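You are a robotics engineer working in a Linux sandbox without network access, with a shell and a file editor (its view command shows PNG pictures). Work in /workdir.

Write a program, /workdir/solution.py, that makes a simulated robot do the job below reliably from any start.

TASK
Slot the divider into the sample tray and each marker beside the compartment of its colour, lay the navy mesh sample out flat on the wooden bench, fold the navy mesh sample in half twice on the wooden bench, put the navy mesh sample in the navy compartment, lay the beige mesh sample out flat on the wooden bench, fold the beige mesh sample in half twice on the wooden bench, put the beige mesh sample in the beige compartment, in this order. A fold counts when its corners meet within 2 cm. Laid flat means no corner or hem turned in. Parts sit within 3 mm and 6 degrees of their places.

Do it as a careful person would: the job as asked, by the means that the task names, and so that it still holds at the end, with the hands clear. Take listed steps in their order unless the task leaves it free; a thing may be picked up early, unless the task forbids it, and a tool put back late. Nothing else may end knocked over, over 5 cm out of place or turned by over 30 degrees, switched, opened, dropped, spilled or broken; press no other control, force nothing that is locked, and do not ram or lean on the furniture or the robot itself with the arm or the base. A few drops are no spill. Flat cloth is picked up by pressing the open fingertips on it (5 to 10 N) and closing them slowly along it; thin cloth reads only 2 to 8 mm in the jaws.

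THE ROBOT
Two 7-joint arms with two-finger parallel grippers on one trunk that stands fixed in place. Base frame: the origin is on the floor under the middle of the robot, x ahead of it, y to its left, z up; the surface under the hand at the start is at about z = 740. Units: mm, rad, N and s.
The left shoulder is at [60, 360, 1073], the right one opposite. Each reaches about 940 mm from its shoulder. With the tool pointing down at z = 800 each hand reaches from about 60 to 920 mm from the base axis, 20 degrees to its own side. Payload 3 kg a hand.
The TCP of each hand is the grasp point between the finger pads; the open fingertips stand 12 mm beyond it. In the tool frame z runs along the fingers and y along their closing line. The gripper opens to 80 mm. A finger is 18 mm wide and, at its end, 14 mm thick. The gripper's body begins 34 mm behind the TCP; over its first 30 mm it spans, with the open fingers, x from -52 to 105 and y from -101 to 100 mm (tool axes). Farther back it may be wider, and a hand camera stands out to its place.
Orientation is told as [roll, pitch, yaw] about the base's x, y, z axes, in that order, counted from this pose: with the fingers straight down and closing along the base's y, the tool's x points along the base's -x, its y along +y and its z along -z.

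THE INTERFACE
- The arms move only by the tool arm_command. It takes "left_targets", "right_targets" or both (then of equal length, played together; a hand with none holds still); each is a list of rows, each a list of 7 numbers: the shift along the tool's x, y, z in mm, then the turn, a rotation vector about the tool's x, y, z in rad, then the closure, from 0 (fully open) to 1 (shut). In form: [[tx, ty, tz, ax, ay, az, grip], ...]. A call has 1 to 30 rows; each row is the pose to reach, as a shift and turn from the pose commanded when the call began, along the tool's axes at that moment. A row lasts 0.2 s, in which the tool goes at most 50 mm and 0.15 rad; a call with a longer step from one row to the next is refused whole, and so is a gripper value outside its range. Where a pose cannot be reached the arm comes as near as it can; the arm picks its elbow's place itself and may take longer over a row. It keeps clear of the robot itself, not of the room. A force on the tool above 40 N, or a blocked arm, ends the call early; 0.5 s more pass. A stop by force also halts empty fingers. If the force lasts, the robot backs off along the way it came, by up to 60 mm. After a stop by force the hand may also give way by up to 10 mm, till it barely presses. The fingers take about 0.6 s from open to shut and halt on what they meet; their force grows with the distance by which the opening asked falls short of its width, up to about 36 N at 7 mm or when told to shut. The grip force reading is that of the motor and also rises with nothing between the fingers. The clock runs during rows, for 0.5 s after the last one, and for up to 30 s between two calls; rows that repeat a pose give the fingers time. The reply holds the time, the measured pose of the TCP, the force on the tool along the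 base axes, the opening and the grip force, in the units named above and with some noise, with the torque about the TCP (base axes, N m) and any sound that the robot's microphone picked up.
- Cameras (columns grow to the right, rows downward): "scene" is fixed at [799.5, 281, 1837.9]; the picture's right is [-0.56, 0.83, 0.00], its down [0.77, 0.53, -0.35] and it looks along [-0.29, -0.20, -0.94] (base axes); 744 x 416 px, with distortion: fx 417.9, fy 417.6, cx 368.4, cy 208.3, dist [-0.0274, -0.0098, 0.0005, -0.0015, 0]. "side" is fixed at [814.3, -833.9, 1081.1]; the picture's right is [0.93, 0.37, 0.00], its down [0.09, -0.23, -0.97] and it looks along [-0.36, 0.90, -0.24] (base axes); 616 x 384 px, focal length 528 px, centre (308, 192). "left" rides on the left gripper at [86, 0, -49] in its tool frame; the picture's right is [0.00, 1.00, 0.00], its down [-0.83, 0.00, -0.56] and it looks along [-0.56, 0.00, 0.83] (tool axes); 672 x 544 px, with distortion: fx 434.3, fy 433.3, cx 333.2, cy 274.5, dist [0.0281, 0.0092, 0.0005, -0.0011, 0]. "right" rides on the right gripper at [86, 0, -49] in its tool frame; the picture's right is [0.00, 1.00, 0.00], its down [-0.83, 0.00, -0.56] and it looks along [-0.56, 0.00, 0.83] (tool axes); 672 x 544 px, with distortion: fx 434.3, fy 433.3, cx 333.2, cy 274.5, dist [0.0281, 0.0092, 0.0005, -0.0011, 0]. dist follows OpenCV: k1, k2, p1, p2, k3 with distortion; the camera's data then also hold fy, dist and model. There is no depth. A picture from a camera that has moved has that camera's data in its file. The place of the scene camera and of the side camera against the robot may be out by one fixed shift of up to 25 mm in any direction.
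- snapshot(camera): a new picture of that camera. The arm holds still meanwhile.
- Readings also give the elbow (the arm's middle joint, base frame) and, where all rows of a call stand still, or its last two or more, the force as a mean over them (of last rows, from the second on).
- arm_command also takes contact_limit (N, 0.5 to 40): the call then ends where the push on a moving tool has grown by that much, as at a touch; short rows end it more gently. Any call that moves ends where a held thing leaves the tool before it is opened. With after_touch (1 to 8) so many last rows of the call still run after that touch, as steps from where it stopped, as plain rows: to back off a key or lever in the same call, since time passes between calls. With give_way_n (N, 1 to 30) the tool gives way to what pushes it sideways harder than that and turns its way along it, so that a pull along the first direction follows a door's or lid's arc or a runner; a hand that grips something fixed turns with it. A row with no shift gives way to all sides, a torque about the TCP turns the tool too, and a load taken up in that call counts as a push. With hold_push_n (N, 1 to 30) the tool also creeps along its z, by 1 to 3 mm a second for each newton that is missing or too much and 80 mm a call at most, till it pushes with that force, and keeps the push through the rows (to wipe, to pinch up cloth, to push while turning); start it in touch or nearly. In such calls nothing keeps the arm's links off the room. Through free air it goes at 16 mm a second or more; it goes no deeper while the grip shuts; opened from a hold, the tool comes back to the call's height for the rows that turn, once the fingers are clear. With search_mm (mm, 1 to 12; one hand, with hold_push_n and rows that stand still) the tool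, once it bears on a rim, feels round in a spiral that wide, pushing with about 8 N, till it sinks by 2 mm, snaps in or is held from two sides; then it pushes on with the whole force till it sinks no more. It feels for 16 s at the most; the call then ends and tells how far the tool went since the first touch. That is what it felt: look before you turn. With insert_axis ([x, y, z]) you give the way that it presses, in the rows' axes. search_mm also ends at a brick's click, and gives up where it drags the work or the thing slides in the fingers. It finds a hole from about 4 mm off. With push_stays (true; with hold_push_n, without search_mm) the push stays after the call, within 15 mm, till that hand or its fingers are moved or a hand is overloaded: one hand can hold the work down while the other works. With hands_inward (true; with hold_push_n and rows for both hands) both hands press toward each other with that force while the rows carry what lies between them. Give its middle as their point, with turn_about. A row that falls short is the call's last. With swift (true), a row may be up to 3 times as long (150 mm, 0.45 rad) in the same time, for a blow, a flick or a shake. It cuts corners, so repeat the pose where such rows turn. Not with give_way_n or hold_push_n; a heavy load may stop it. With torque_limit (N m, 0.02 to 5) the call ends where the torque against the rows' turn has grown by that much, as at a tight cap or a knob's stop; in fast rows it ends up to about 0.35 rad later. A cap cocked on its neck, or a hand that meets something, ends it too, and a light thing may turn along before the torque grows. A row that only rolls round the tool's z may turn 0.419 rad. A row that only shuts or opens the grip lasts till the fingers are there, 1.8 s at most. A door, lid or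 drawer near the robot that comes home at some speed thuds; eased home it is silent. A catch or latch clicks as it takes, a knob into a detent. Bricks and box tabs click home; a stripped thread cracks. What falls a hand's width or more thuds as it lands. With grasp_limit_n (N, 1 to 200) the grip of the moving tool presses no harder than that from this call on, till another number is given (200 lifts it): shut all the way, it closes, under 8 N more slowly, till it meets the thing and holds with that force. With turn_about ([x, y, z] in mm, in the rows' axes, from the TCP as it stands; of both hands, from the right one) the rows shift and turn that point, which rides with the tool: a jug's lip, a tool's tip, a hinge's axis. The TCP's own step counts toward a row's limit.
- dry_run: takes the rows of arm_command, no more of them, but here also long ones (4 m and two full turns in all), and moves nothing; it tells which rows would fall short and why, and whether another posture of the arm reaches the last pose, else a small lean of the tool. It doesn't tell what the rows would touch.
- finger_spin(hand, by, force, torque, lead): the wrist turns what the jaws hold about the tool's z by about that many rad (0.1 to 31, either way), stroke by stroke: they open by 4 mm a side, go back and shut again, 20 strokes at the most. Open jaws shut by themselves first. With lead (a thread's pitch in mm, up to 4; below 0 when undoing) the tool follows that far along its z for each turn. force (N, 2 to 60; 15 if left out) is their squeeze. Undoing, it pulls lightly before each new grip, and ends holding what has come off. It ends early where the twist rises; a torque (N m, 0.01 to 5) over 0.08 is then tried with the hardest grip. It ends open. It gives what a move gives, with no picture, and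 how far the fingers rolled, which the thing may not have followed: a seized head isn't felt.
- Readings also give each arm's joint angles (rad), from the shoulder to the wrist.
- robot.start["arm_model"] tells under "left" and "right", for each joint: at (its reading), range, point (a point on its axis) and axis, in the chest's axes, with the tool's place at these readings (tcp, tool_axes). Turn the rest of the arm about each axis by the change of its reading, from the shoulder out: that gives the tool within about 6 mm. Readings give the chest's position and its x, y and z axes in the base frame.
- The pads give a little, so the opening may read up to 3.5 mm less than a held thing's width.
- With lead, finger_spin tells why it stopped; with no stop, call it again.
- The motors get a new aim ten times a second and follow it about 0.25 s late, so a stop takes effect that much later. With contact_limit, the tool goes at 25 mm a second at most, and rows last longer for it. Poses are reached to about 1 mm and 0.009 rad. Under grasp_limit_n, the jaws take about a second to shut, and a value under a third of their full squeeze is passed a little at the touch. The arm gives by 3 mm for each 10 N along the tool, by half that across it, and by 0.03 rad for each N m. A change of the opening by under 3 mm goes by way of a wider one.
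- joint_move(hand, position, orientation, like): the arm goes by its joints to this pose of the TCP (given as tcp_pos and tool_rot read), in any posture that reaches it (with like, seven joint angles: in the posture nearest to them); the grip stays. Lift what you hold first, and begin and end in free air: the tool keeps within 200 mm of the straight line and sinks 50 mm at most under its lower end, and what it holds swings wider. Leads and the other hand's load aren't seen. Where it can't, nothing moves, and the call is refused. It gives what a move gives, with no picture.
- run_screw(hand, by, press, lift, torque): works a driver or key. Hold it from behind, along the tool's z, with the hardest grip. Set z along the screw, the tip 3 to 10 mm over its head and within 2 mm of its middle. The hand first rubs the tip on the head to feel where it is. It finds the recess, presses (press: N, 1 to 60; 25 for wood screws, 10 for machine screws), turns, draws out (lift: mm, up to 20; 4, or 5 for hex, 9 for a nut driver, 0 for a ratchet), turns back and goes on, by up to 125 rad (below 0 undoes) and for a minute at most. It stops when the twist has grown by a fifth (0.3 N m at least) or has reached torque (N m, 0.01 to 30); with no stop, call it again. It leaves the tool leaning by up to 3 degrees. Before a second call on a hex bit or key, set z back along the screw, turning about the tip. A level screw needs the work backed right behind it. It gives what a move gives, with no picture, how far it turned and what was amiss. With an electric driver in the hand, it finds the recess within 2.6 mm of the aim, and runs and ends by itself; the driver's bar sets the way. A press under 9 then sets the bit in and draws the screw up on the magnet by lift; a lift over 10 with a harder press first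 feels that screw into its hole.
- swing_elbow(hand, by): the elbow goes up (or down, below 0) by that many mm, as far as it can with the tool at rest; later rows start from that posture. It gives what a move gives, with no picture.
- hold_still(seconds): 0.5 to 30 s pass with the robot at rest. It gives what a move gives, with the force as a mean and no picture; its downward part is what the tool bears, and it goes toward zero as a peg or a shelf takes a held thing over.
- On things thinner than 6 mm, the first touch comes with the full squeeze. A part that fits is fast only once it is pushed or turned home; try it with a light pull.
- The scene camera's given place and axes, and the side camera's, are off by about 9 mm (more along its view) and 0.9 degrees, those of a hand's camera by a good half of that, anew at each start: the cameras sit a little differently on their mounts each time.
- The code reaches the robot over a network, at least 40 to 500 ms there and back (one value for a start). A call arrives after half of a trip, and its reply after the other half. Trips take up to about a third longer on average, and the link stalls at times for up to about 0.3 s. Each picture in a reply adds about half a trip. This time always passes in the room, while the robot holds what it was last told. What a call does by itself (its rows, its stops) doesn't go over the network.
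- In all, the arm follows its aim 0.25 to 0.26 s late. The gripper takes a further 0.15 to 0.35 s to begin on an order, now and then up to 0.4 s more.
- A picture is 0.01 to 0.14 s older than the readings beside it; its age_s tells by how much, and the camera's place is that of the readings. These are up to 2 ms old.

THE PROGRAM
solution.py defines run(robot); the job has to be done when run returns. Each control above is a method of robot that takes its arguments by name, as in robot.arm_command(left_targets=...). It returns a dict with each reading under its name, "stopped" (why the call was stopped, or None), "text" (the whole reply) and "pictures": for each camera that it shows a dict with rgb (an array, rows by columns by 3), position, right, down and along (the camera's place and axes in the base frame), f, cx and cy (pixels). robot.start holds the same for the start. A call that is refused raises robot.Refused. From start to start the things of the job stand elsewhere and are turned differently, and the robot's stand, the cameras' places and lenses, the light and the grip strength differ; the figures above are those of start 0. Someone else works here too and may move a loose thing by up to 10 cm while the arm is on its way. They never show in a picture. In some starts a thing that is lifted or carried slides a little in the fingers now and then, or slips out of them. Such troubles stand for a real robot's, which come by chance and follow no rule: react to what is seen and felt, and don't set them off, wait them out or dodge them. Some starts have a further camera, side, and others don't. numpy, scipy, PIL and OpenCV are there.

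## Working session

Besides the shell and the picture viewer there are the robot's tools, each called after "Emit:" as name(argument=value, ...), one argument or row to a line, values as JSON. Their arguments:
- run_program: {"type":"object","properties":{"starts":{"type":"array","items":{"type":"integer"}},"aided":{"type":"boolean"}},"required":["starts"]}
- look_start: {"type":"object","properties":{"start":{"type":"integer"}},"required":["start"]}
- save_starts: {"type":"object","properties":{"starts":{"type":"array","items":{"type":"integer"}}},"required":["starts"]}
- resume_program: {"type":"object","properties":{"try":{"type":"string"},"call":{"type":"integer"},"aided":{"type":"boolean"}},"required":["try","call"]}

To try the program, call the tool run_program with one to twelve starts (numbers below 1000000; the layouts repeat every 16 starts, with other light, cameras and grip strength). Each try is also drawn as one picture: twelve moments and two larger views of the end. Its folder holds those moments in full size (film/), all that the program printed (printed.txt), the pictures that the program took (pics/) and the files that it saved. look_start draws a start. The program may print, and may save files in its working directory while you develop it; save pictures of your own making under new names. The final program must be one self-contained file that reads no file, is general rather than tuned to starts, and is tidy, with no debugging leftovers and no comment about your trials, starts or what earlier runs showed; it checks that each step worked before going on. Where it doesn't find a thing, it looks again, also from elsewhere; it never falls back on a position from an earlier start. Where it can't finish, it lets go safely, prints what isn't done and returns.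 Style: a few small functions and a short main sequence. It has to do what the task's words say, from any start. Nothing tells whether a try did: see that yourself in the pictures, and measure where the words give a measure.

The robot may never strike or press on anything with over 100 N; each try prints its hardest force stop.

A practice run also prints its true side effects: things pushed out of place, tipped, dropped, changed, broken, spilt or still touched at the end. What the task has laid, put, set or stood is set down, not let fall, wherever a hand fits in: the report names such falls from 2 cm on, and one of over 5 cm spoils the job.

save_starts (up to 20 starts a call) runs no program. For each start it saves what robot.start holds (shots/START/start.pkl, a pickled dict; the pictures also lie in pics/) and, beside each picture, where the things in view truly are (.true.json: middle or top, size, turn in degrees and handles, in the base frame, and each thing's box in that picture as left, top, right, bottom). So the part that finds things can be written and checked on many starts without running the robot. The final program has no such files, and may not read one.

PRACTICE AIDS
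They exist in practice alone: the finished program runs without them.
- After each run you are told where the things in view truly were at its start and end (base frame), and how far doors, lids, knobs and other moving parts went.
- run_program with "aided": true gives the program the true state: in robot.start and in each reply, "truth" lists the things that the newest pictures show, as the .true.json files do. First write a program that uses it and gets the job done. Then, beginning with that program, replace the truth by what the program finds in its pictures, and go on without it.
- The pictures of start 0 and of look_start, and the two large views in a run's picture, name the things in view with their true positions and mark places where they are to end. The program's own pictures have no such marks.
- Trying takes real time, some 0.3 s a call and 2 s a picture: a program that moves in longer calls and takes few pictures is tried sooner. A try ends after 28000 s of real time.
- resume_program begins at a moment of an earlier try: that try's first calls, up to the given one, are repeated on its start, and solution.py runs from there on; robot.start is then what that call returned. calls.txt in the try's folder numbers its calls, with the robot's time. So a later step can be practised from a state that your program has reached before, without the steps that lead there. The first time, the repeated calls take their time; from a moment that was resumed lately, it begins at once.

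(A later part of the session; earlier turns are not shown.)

View /workdir/v/a.png

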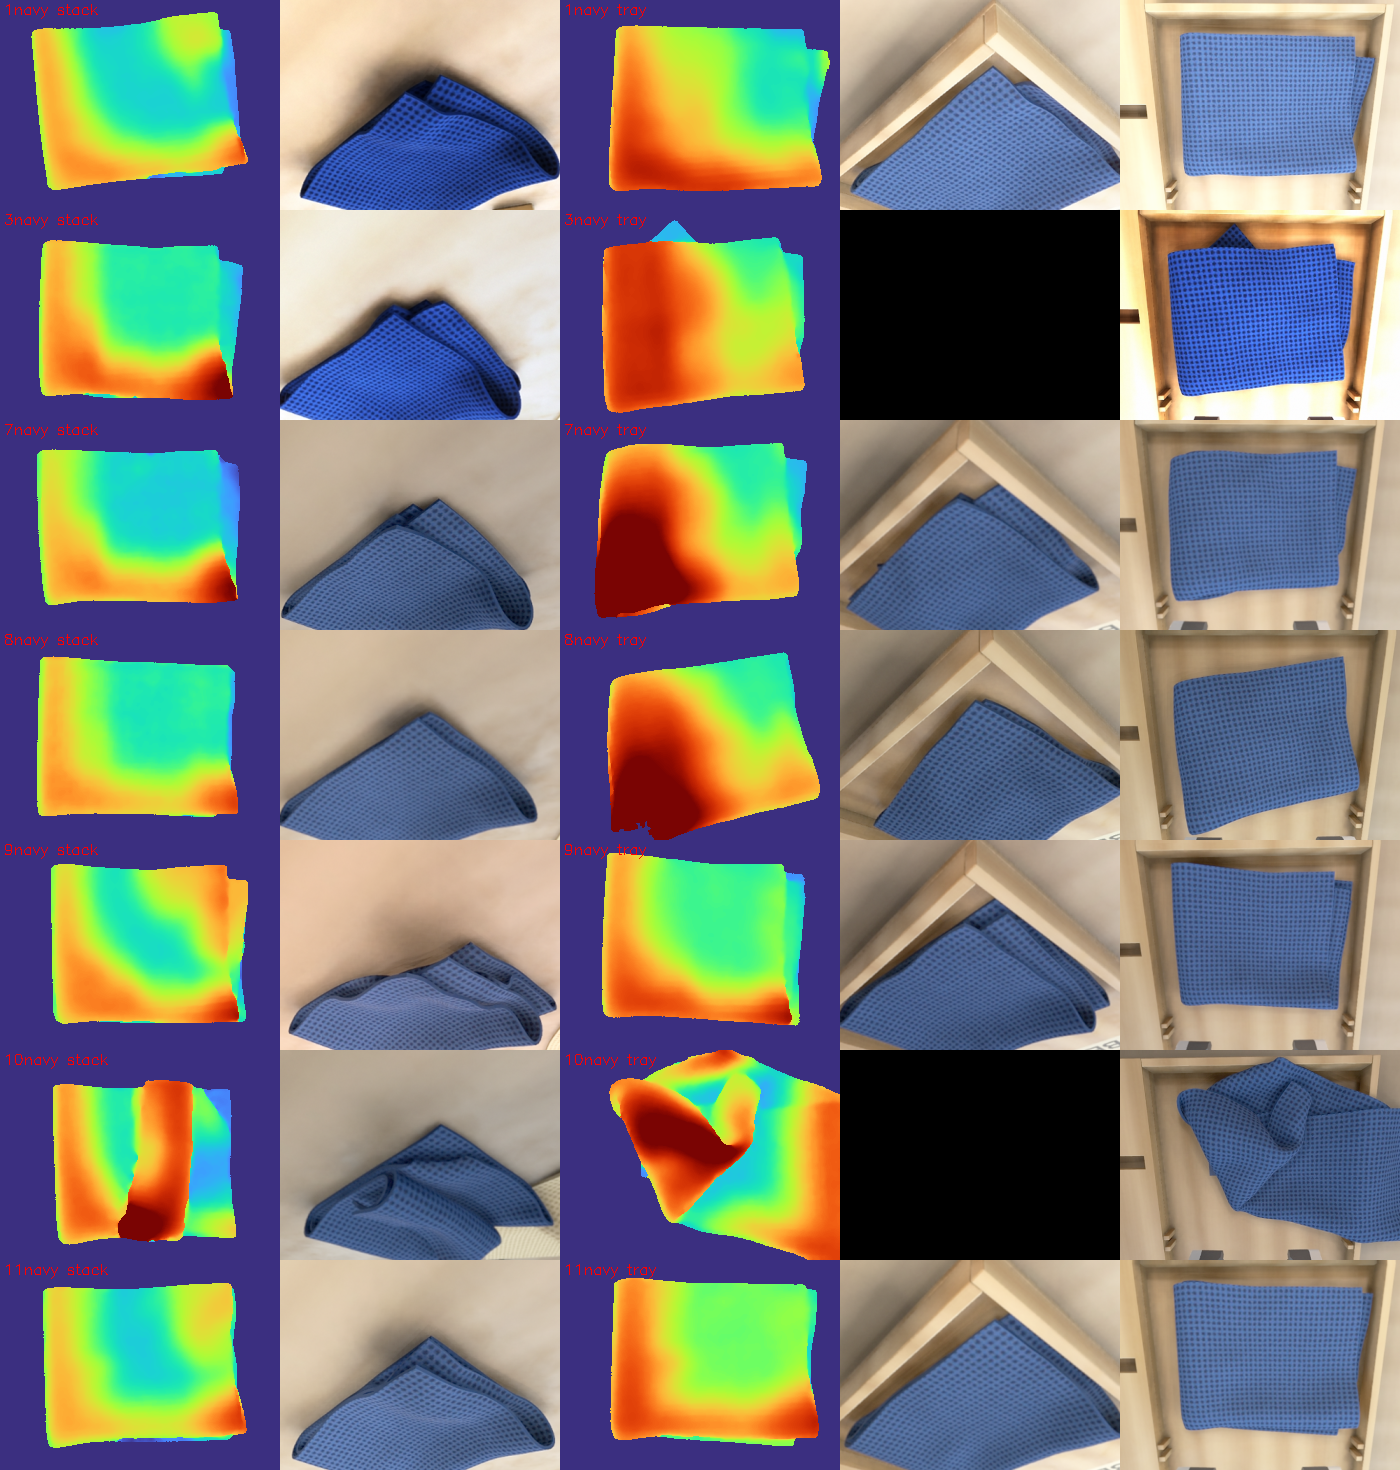

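```bash
cd /workdir && wc -l lib/*.py && cat mk.sh && ls exp runs | head -100
```

```text
   85 lib/00_head.py
  156 lib/10_arms.py
   96 lib/20_view.py
  105 lib/30_rigid.py
   34 lib/35_tray.py
  110 lib/36_parts.py
   79 lib/40_grasp.py
  258 lib/50_cell.py
  161 lib/60_cloth.py
  340 lib/70_fold.py
   49 lib/dev.py
 1473 total
#!/bin/bash
cd /workdir; cat lib/00_head.py lib/dev.py $(ls lib/[1-8]*.py) $1 > solution.py; python3 -c "import ast;ast.parse(open('solution.py').read())"
exp:
c1.py
c2.py
e1.py
e2.py
e3.py
e4.py
e5.py
e6.py
e7.py
e8.py
i1.py
i2.py
lay.py
p1.py
p2.py
s1.py

runs:
002_start1
003_start1
004_start1
004_start2
004_start4
005_start1
005_start10
005_start11
005_start12
005_start2
005_start3
005_start4
005_start5
005_start6
005_start7
005_start8
005_start9
006_start10
006_start12
006_start15
006_start4
006_start5
006_start9
007_start12
007_start15
007_start9
008_start12
008_start15
008_start5
008_start9
009_start5
010_start5
011_start5
012_start5
013_start5
014_start5
015_start5
016_start5
017_start5
018_start5
019_start5
020_start5
021_start5
022_start5
023_start5
024_start0
024_start1
024_start12
024_start15
024_start18
024_start20
024_start23
024_start27
024_start29
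024_start3
024_start6
024_start9
025_start0
025_start12
025_start13
025_start4
025_start6
025_start9
026_start4
027_start0
027_start12
027_start15
027_start3
027_start6
027_start9
028_start0
028_start12
028_start3
028_start6
029_start1
029_start10
029_start11
029_start13
029_start2
029_start3
029_start4
```

```bash
cd /workdir && cat lib/00_head.py lib/dev.py lib/10_arms.py lib/20_view.py
```

```text
"""Fits out the sample tray, then lays out, folds and stows the two mesh samples.

Units are mm, rad and N, all in the robot's base frame.
"""
from functools import cached_property
from typing import NamedTuple

import cv2
import numpy as np
from scipy import ndimage
from scipy.optimize import least_squares
from scipy.spatial.transform import Rotation

HANDS = ("left", "right")
SIDE = {"left": 1, "right": -1}
OTHER = {"left": "right", "right": "left"}
UP = np.array([0.0, 0.0, 1.0])
BENCH = 740.0
TIP = 12.0                              # the fingertips stand this far beyond the TCP
LENS = np.array([86.0, 0.0, -49.0])     # a hand's camera in its tool frame
LENS_PITCH = 0.594                      # the camera looks this far ahead of the fingers


class Trouble(Exception):
    """A step cannot be done."""


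# ---------------------------------------------------------------- geometry

def vec(*values):
    return np.array(values, float)


def at(point, z):
    return vec(point[0], point[1], z)


def heading(angle):
    return vec(np.cos(angle), np.sin(angle), 0)


def bearing(direction):
    return np.arctan2(direction[1], direction[0])


def span(a, b=(0, 0)):
    """Distance in the plane of the bench."""
    return np.hypot(a[0] - b[0], a[1] - b[1])


def wrap(angle, period=2 * np.pi, middle=0.0):
    return (angle - middle + period / 2) % period - period / 2 + middle


def spin(rotation_vector):
    return cv2.Rodrigues(np.array(rotation_vector, float))[0]


def turn_of(matrix):
    return Rotation.from_matrix(matrix).as_rotvec()


def yawed(angles):
    return Rotation.from_rotvec(np.multiply.outer(angles, UP)).as_matrix()


def lattice(*ranges):
    return np.stack(np.meshgrid(*ranges, indexing="ij"), -1).reshape(-1, len(ranges))


def grid(centre, reach, step):
    steps = np.arange(-reach, reach + step / 2, step)
    return centre + lattice(steps, steps, [0])


def combine(centres, axes):
    """Every centre with every set of axes."""
    return np.repeat(centres, len(axes), 0), np.tile(axes, (len(centres), 1, 1))


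def tool(yaw=0.0, pitch=0.0, roll=0.0):
    """Axes of a hand; with no pitch and roll its fingers point straight down."""
    return Rotation.from_euler("xyz", [roll, pitch, yaw]).as_matrix() * [-1, 1, -1]


import os, time, pickle
def log(*a):
    with open('log.txt','a') as f: print(*[np.round(x,2).tolist() if isinstance(x,np.ndarray) else round(float(x),3) if isinstance(x,(float,np.floating)) else x for x in a], file=f)
def startno(): return int(os.getcwd().split('start')[-1].split('_')[0])
def runno(): return int(os.path.basename(os.getcwd()).split('_')[0])
TRUTH = {}; LIMIT = 900
class Spy:
    def __init__(s, robot):
        s.r = robot; s.start = robot.start; s.Refused = robot.Refused; s.n = 0; s.note(robot.start); s.t0 = time.time()
    def note(s, rep):
        for t in (rep.get('truth') or []):
            if isinstance(t, dict): TRUTH[t['name']] = t
    def __getattr__(s, name):
        def call(**kw):
            if time.time()-s.t0 > LIMIT: raise SystemExit('dev time limit')
            t = time.time(); rep = getattr(s.r, name)(**kw); s.note(rep); s.n += 1
            if name == 'snapshot':
                log('  #%d snap %s' % (s.n, kw['camera']))
                if rep.get('truth'): pickle.dump(dict(TRUTH), open('truth_%03d.pkl' % s.n, 'wb'))
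            elif 'time' in rep:
                hs = [h for h in HANDS if h+'_targets' in kw or kw.get('hand') == h]
                log('  #%d %s %.0fs t=%.0f' % (s.n, name[:5], time.time()-t, rep['time']), (rep['stopped'] or '')[:160], *['%s %s f%s w%s' % (h[0], rep[h+'_tcp_pos'], rep[h+'_contact_force'], rep[h+'_grip_width']) for h in hs], *([l for l in rep['text'].split('\n') if 'first touch' in l or 'sound' in l or 'hear' in l]))
            return rep
        return call

NM={'divider':'tray divider','navy':'navy marker','beige':'beige marker'}
def truth(n, pose):
    t = TRUTH.get(NM[n])
    return ('err', pose[0]-t['centre'], t['tilt']) if t else ()
def keep(name, v):
    pickle.dump(dict(rgb=v.rgb.astype(np.uint8), place=v.place, frame=v.frame, inner=v.inner, lens=v.lens.copy()), open(name+'.pkl','wb'))

NSHOW=[0]
def show(m, colour):
    t=m.tone; im=np.clip((280*np.exp(t)-12)/(1+np.exp(t)),0,255); im=np.clip((im-im[m.seen].mean())*1.3+140,0,255).astype(np.uint8); im[~m.seen]//=3
    Q=lambda p:(int(round(p[1]-m.origin[1])),int(round(p[0]-m.origin[0])))
    if m.area:
        for p in m.outline[::3]: im[Q(p)[::-1]]=(255,0,0)
    for c in m.corners:
        for l in c.legs: cv2.line(im,Q(c.point),Q(c.point+l*c.clear),(0,255,0),1)
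        cv2.putText(im,str(int(c.clear)),Q(c.point+c.legs.sum(0)*25),0,0.6,(255,255,0),2)
    NSHOW[0]+=1; [keep('s%02d_%d'%(NSHOW[0],k),v) for k,v in enumerate(m.views)]; cv2.imwrite('s%02d.jpg'%NSHOW[0], im[...,::-1])
    if m.area and len(im)>300: b=m.box(); log('see s%02d'%NSHOW[0], colour, int(m.area), m.whole, b[0][:2].round(), round(b[3]), round(b[4]), round(np.degrees(bearing(b[1])),1), [int(c.clear) for c in m.corners], 'FLAT'*bool(m.is_flat()))
def inspect(f, colour, tag, box, z):
    a=f.arms; middle,along,across,length,width=box; hand='left' if middle[1]>-30 else 'right'; a.park(OTHER[hand])
    for k,v in enumerate(a.scan(hand, middle, 330 if length>300 else 250, 0.1)): keep(f'{colour}_{tag}_{k}', v)
    c=middle+along*length/2-across*width/2
    v=a.look(hand, at(c,z)+[10,-10,0], 190, 0.8, -0.8)
    if v: keep(f'{colour}_{tag}_corner', v)
# ---------------------------------------------------------------- arms

class Arms:
    """Moves the hands to poses in the base frame and keeps the newest readings."""

    def __init__(self, robot):
        self.robot = robot
        self.now = robot.start
        self.chest = np.array(robot.start["chest position"])
        self.model = robot.start["arm_model"]
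        self.gap = {hand: min(80.0, robot.start[hand + "_grip_width"]) for hand in HANDS}
        self.lens = {hand: np.zeros(6) for hand in HANDS}
        self.parking = {hand: vec(400, 690 * SIDE[hand], BENCH + 380) for hand in HANDS}

    def pos(self, hand):
        return np.array(self.now[hand + "_tcp_pos"])

    def axes(self, hand):
        roll, pitch, yaw = self.now[hand + "_tool_rot"]
        return tool(yaw, pitch, roll)

    def width(self, hand):
        return self.now[hand + "_grip_width"]

    def weight(self, hand):
        self.now = self.robot.hold_still(seconds=1.0)
        return -self.now.get(hand + "_mean force", self.now[hand + "_contact_force"])[2]

    def shoulder(self, hand):
        return self.chest + self.model[hand]["point"][1]

    def forward(self, hand, joints):
        model = self.model[hand]
        pos, axes = np.array(model["tcp"]), np.array(model["tool_axes"]).T
        for i in range(6, -1, -1):
            turn = spin(np.multiply(model["axis"][i], joints[i] - model["at"][i]))
            pos, axes = turn @ (pos - model["point"][i]) + model["point"][i], turn @ axes
        return pos + self.chest, axes

    def posture(self, hand, pos, axes):
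        """Elbow-up joint angles for a pose, well inside their ranges, or None."""
        low, high = np.array(self.model[hand]["range"]).T + [[0.12], [-0.12]]
        high[3], low[3] = high[3] - 0.05, 0.6
        swing = -SIDE[hand] * bearing(pos - self.shoulder(hand))
        roll = wrap(SIDE[hand] * (bearing(axes[:, 1]) - np.pi / 2) + swing, middle=(low[6] + high[6]) / 2)
        easy = np.clip([swing, 0.3, 0, 1.9, 0, 1.0, roll], low + 0.01, high - 0.01)

        def misfit(joints):
            p, a = self.forward(hand, joints)
            return np.r_[p - pos, 200 * cv2.Rodrigues(a @ axes.T)[0].ravel(), (joints - easy) * [1, .1, 1.5, .1, 1, .1, .1]]

        fit = least_squares(misfit, easy, bounds=(low, high), max_nfev=30, ftol=1e-4)
        return fit.x if np.linalg.norm(fit.fun[:6]) < 2 else None

    def reaches(self, hand, pos, axes):
        return self.posture(hand, pos, axes) is not None

    def glide(self, ways, step=35, rows=1, **options):
        """Takes each hand through its list of (position, axes, gap); what is None or left out stays."""
        poses = {hand: [(self.pos(hand), self.axes(hand), self.gap[hand])] for hand in ways}
        for leg in zip(*ways.values()):
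            starts = [poses[hand][-1] for hand in ways]
            ends = [[old if new is None else new for old, new in zip(start, (*goal, None, None))]
                    for start, goal in zip(starts, leg)]
            turns = [turn_of(a[1].T @ b[1]) for a, b in zip(starts, ends)]
            count = int(np.ceil(max(rows, *[np.linalg.norm(turn) / 0.14 for turn in turns],
                                    *[np.linalg.norm(b[0] - a[0]) / step for a, b in zip(starts, ends)])))
            for hand, a, b, turn in zip(ways, starts, ends, turns):
                poses[hand] += [(a[0] + (b[0] - a[0]) * u, a[1] @ spin(turn * u), a[2] + (b[2] - a[2]) * u)
                                for u in np.arange(1, count + 1) / count]
        for first in range(0, len(poses[hand]) - 1, 30):
            targets = {}
            for hand, path in poses.items():
                origin, frame, _ = path[first]
                targets[hand + "_targets"] = [
                    [*(frame.T @ (p - origin)).tolist(), *turn_of(frame.T @ a).tolist(), float(np.clip(1 - gap / 80, 0, 1))]
                    for p, a, gap in path[first + 1:first + 31]]
                self.gap[hand] = path[first:first + 31][-1][2]
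            self.now = self.robot.arm_command(**targets, **options)
            if self.now["stopped"]:
                return False
        return True

    def move(self, hand, pos=None, axes=None, gap=None, **options):
        return self.glide({hand: [(pos, axes, gap)]}, **options)

    def shift(self, hand, by, **options):
        return self.move(hand, self.pos(hand) + by, **options)

    def settle(self, hand, pos, axes):
        """Moves to a pose, and again while it is off by over a millimetre."""
        for _ in range(3):
            if not self.move(hand, pos, axes, step=20, rows=3) or np.linalg.norm(pos - self.pos(hand)) < 1:
                break

    def touch(self, hand, pos, axes=None, limit=4):
        """Moves gently toward a pose; tells whether it met something on the way."""
        return not self.move(hand, pos, axes, step=5, contact_limit=limit)

    def carry(self, hand, pos, axes):
        """Goes straight to a pose; the hand turns the way round that its wrist allows."""
        start, joints = self.pos(hand), np.array(self.now[hand + "_joint angles"])
        change = self.posture(hand, pos, axes)
        if change is None:
            return False
        way = [(start + (pos - start) * u, self.forward(hand, joints + (change - joints) * u)[1]) for u in (1 / 3, 2 / 3)]
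        return self.glide({hand: way + [(pos, axes)]}, step=30) and np.linalg.norm(pos - self.pos(hand)) < 15

    def travel(self, hand, pos, axes):
        """Goes through free air to a pose, and arrives with the elbow up."""
        joints = self.posture(hand, pos, axes)
        if joints is None:
            return False
        if self.pos(hand)[2] < BENCH + 170:
            self.move(hand, at(self.pos(hand), BENCH + 180))
        above = at(pos, max(pos[2], BENCH + 180))
        angles = Rotation.from_matrix(axes * [-1, 1, -1]).as_euler("xyz")
        try:
            self.now = self.robot.joint_move(hand=hand, position=above.tolist(), orientation=angles.tolist(),
                                             like=joints.tolist())
        except self.robot.Refused as why:
            log('refused', why)
            return False
        if above[2] > pos[2]:
            self.move(hand, pos, axes)
        return np.linalg.norm(pos - self.pos(hand)) < 15

    def park(self, hand):
        if np.linalg.norm(self.pos(hand) - self.parking[hand]) > 30:
            self.travel(hand, self.parking[hand], tool(0.3 * SIDE[hand]))

    def photo(self, hand):
        return View(self.robot.snapshot(camera=hand)["pictures"][hand], self.lens[hand])

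    def look(self, hand, spot, distance, tilt=0.2, yaw=0.0):
        """A picture of a spot; the view slants more and more till the arm can take it."""
        for slant in np.arange(tilt, 1.0, 0.1):
            axes = tool(yaw, LENS_PITCH - slant - 0.13)
            camera = spot + distance * (UP * np.cos(slant) - heading(yaw) * np.sin(slant))
            if self.travel(hand, camera - axes @ LENS, axes):
                self.now = self.robot.hold_still(seconds=0.5)
                return self.photo(hand)
        return None

    def scan(self, hand, spot, distance, tilt=0.12, yaw=0.0):
        """Three pictures of a spot from places close together, for heights; none if the arm can't take them."""
        views = [self.look(hand, spot, distance, tilt, yaw)]
        if not views[0]:
            return []
        start = self.pos(hand)
        for step in ([-0.06, -0.03, 0], [-0.05, 0.17, 0]):
            self.glide({hand: [(start + yawed(yaw) @ step * distance,), (None,)]}, rows=2)
            views.append(self.photo(hand))
        return views


# ---------------------------------------------------------------- pictures

def blur(image, sigma):
    return cv2.GaussianBlur(image, (0, 0), sigma)


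def sample(image, pixels):
    """The image's values at any array of pixel positions."""
    flat = pixels.reshape(-1, 2).astype(np.float32)
    padded = np.resize(flat, (len(flat) // 1024 + 1, 1024, 2))
    values = cv2.remap(image, padded, None, cv2.INTER_LINEAR, borderMode=cv2.BORDER_REPLICATE)
    return values.reshape(-1, *image.shape[2:])[:len(flat)].reshape(pixels.shape[:-1] + image.shape[2:])


class View:
    """A hand's picture with its camera; lens is the camera's turn and shift on its mount."""

    def __init__(self, picture, lens):
        self.lens = lens
        self.place = np.array(picture["position"], float)
        self.frame = np.array([picture["right"], picture["down"], picture["along"]], float).T
        self.inner = np.array([[picture["f"], 0, picture["cx"]],
                               [0, picture.get("fy", picture["f"]), picture["cy"]], [0, 0, 1]])
        rgb = np.asarray(picture["rgb"], np.float32)
        source, _ = cv2.initUndistortRectifyMap(self.inner, np.array(picture.get("dist", [0] * 5), float), None,
                                                self.inner, rgb.shape[1::-1], cv2.CV_32FC2)
        self.rgb = np.clip(cv2.remap(rgb, source, None, cv2.INTER_CUBIC, borderMode=cv2.BORDER_REPLICATE), 0, 255)

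    def camera(self):
        """The camera's place, and the matrix that turns a line of sight into a pixel."""
        return self.place + self.frame @ self.lens[3:], self.inner @ (self.frame @ spin(self.lens[:3])).T

    def pixels(self, points):
        place, matrix = self.camera()
        image = (points - place) @ matrix.T
        return image[..., :2] / np.maximum(image[..., 2:], 1)

    def on_plane(self, pixels, z):
        place, matrix = self.camera()
        rays = np.insert(np.reshape(pixels, (-1, 2)), 2, 1, axis=1) @ np.linalg.inv(matrix).T
        return place + rays * ((z - place[2]) / np.minimum(rays[:, 2:], -1e-3))

    def shows(self, pixels):
        """Which pixels lie in the picture and above the fingers."""
        u, v = pixels[..., 0], pixels[..., 1]
        return (u > 3) & (u < self.rgb.shape[1] - 4) & (v > 3) & (v < self.inner[1, 2] + 0.29 * self.inner[1, 1])

    @cached_property
    def tone(self):
        """Log colours, so that shade and a colour cast only add."""
        return np.log(blur(self.rgb, 0.7) + 12)

    @cached_property
    def grain(self):
        """The direction of edges at a fine and a coarse scale, as vectors of the doubled angle."""
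        gx, gy = (cv2.Sobel(self.tone, -1, *order, scale=1 / 8) for order in ((1, 0), (0, 1)))
        xx, xy, yy = (gx * gx).sum(2), (gx * gy).sum(2), (gy * gy).sum(2)
        field = np.dstack([xx - yy, 2 * xy]) / (xx + yy + 0.012 ** 2 + 4 * np.median(xx + yy))[..., None]
        return blur(field, 0.8), blur(field, 3)

    @cached_property
    def detail(self):
        """The fine pattern alone, brought to one contrast wherever there is any."""
        grey = self.tone.mean(2)
        grey = grey - blur(grey, 3)
        power = blur(grey ** 2, 6)
        return grey / np.sqrt(power + 3 * np.percentile(power[:400], 10) + 1e-6)

    @cached_property
    def blue(self):
        """How much bluer than the bench each pixel is."""
        blueness = self.tone[..., 2] - self.tone[..., 0]
        return blueness - np.percentile(blueness[:400], 30)

    @cached_property
    def light(self):
        """How much brighter than the bench each pixel is."""
        return self.tone[..., 1] - np.percentile(self.tone[:400, :, 1], 60)

    @cached_property
    def brown(self):
        """From 0 to 1: how surely each pixel is dark brown, and not shade."""
        return np.clip(-2 * (self.light + self.blue) - 1, 0, 1)

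    def room_at(self, spots):
        """How far each of these spots of the bench is from the nearest thing on it, or from what is out of sight."""
        slope = np.hypot(*(np.linalg.norm(cv2.Sobel(self.tone, -1, *order, scale=1 / 8), axis=2) for order in ((1, 0), (0, 1))))
        taken = (blur(slope, 1) > 0.035 + 2 * np.median(slope)) | (self.blue > 0.5)
        corner = spots.min(0) - [200, 200, 0]
        ground = lattice(*(np.arange(corner[k], spots[:, k].max() + 200, 2) for k in (0, 1)), [BENCH])
        pixels = self.pixels(ground)
        free = self.shows(pixels) & (sample(taken.astype(np.float32), pixels) < 0.5)
        room = 2 * ndimage.distance_transform_edt(free.reshape(len(np.unique(ground[:, 0])), -1))
        return room[tuple(((spots - corner)[:, :2] / 2).astype(int).T)]
```

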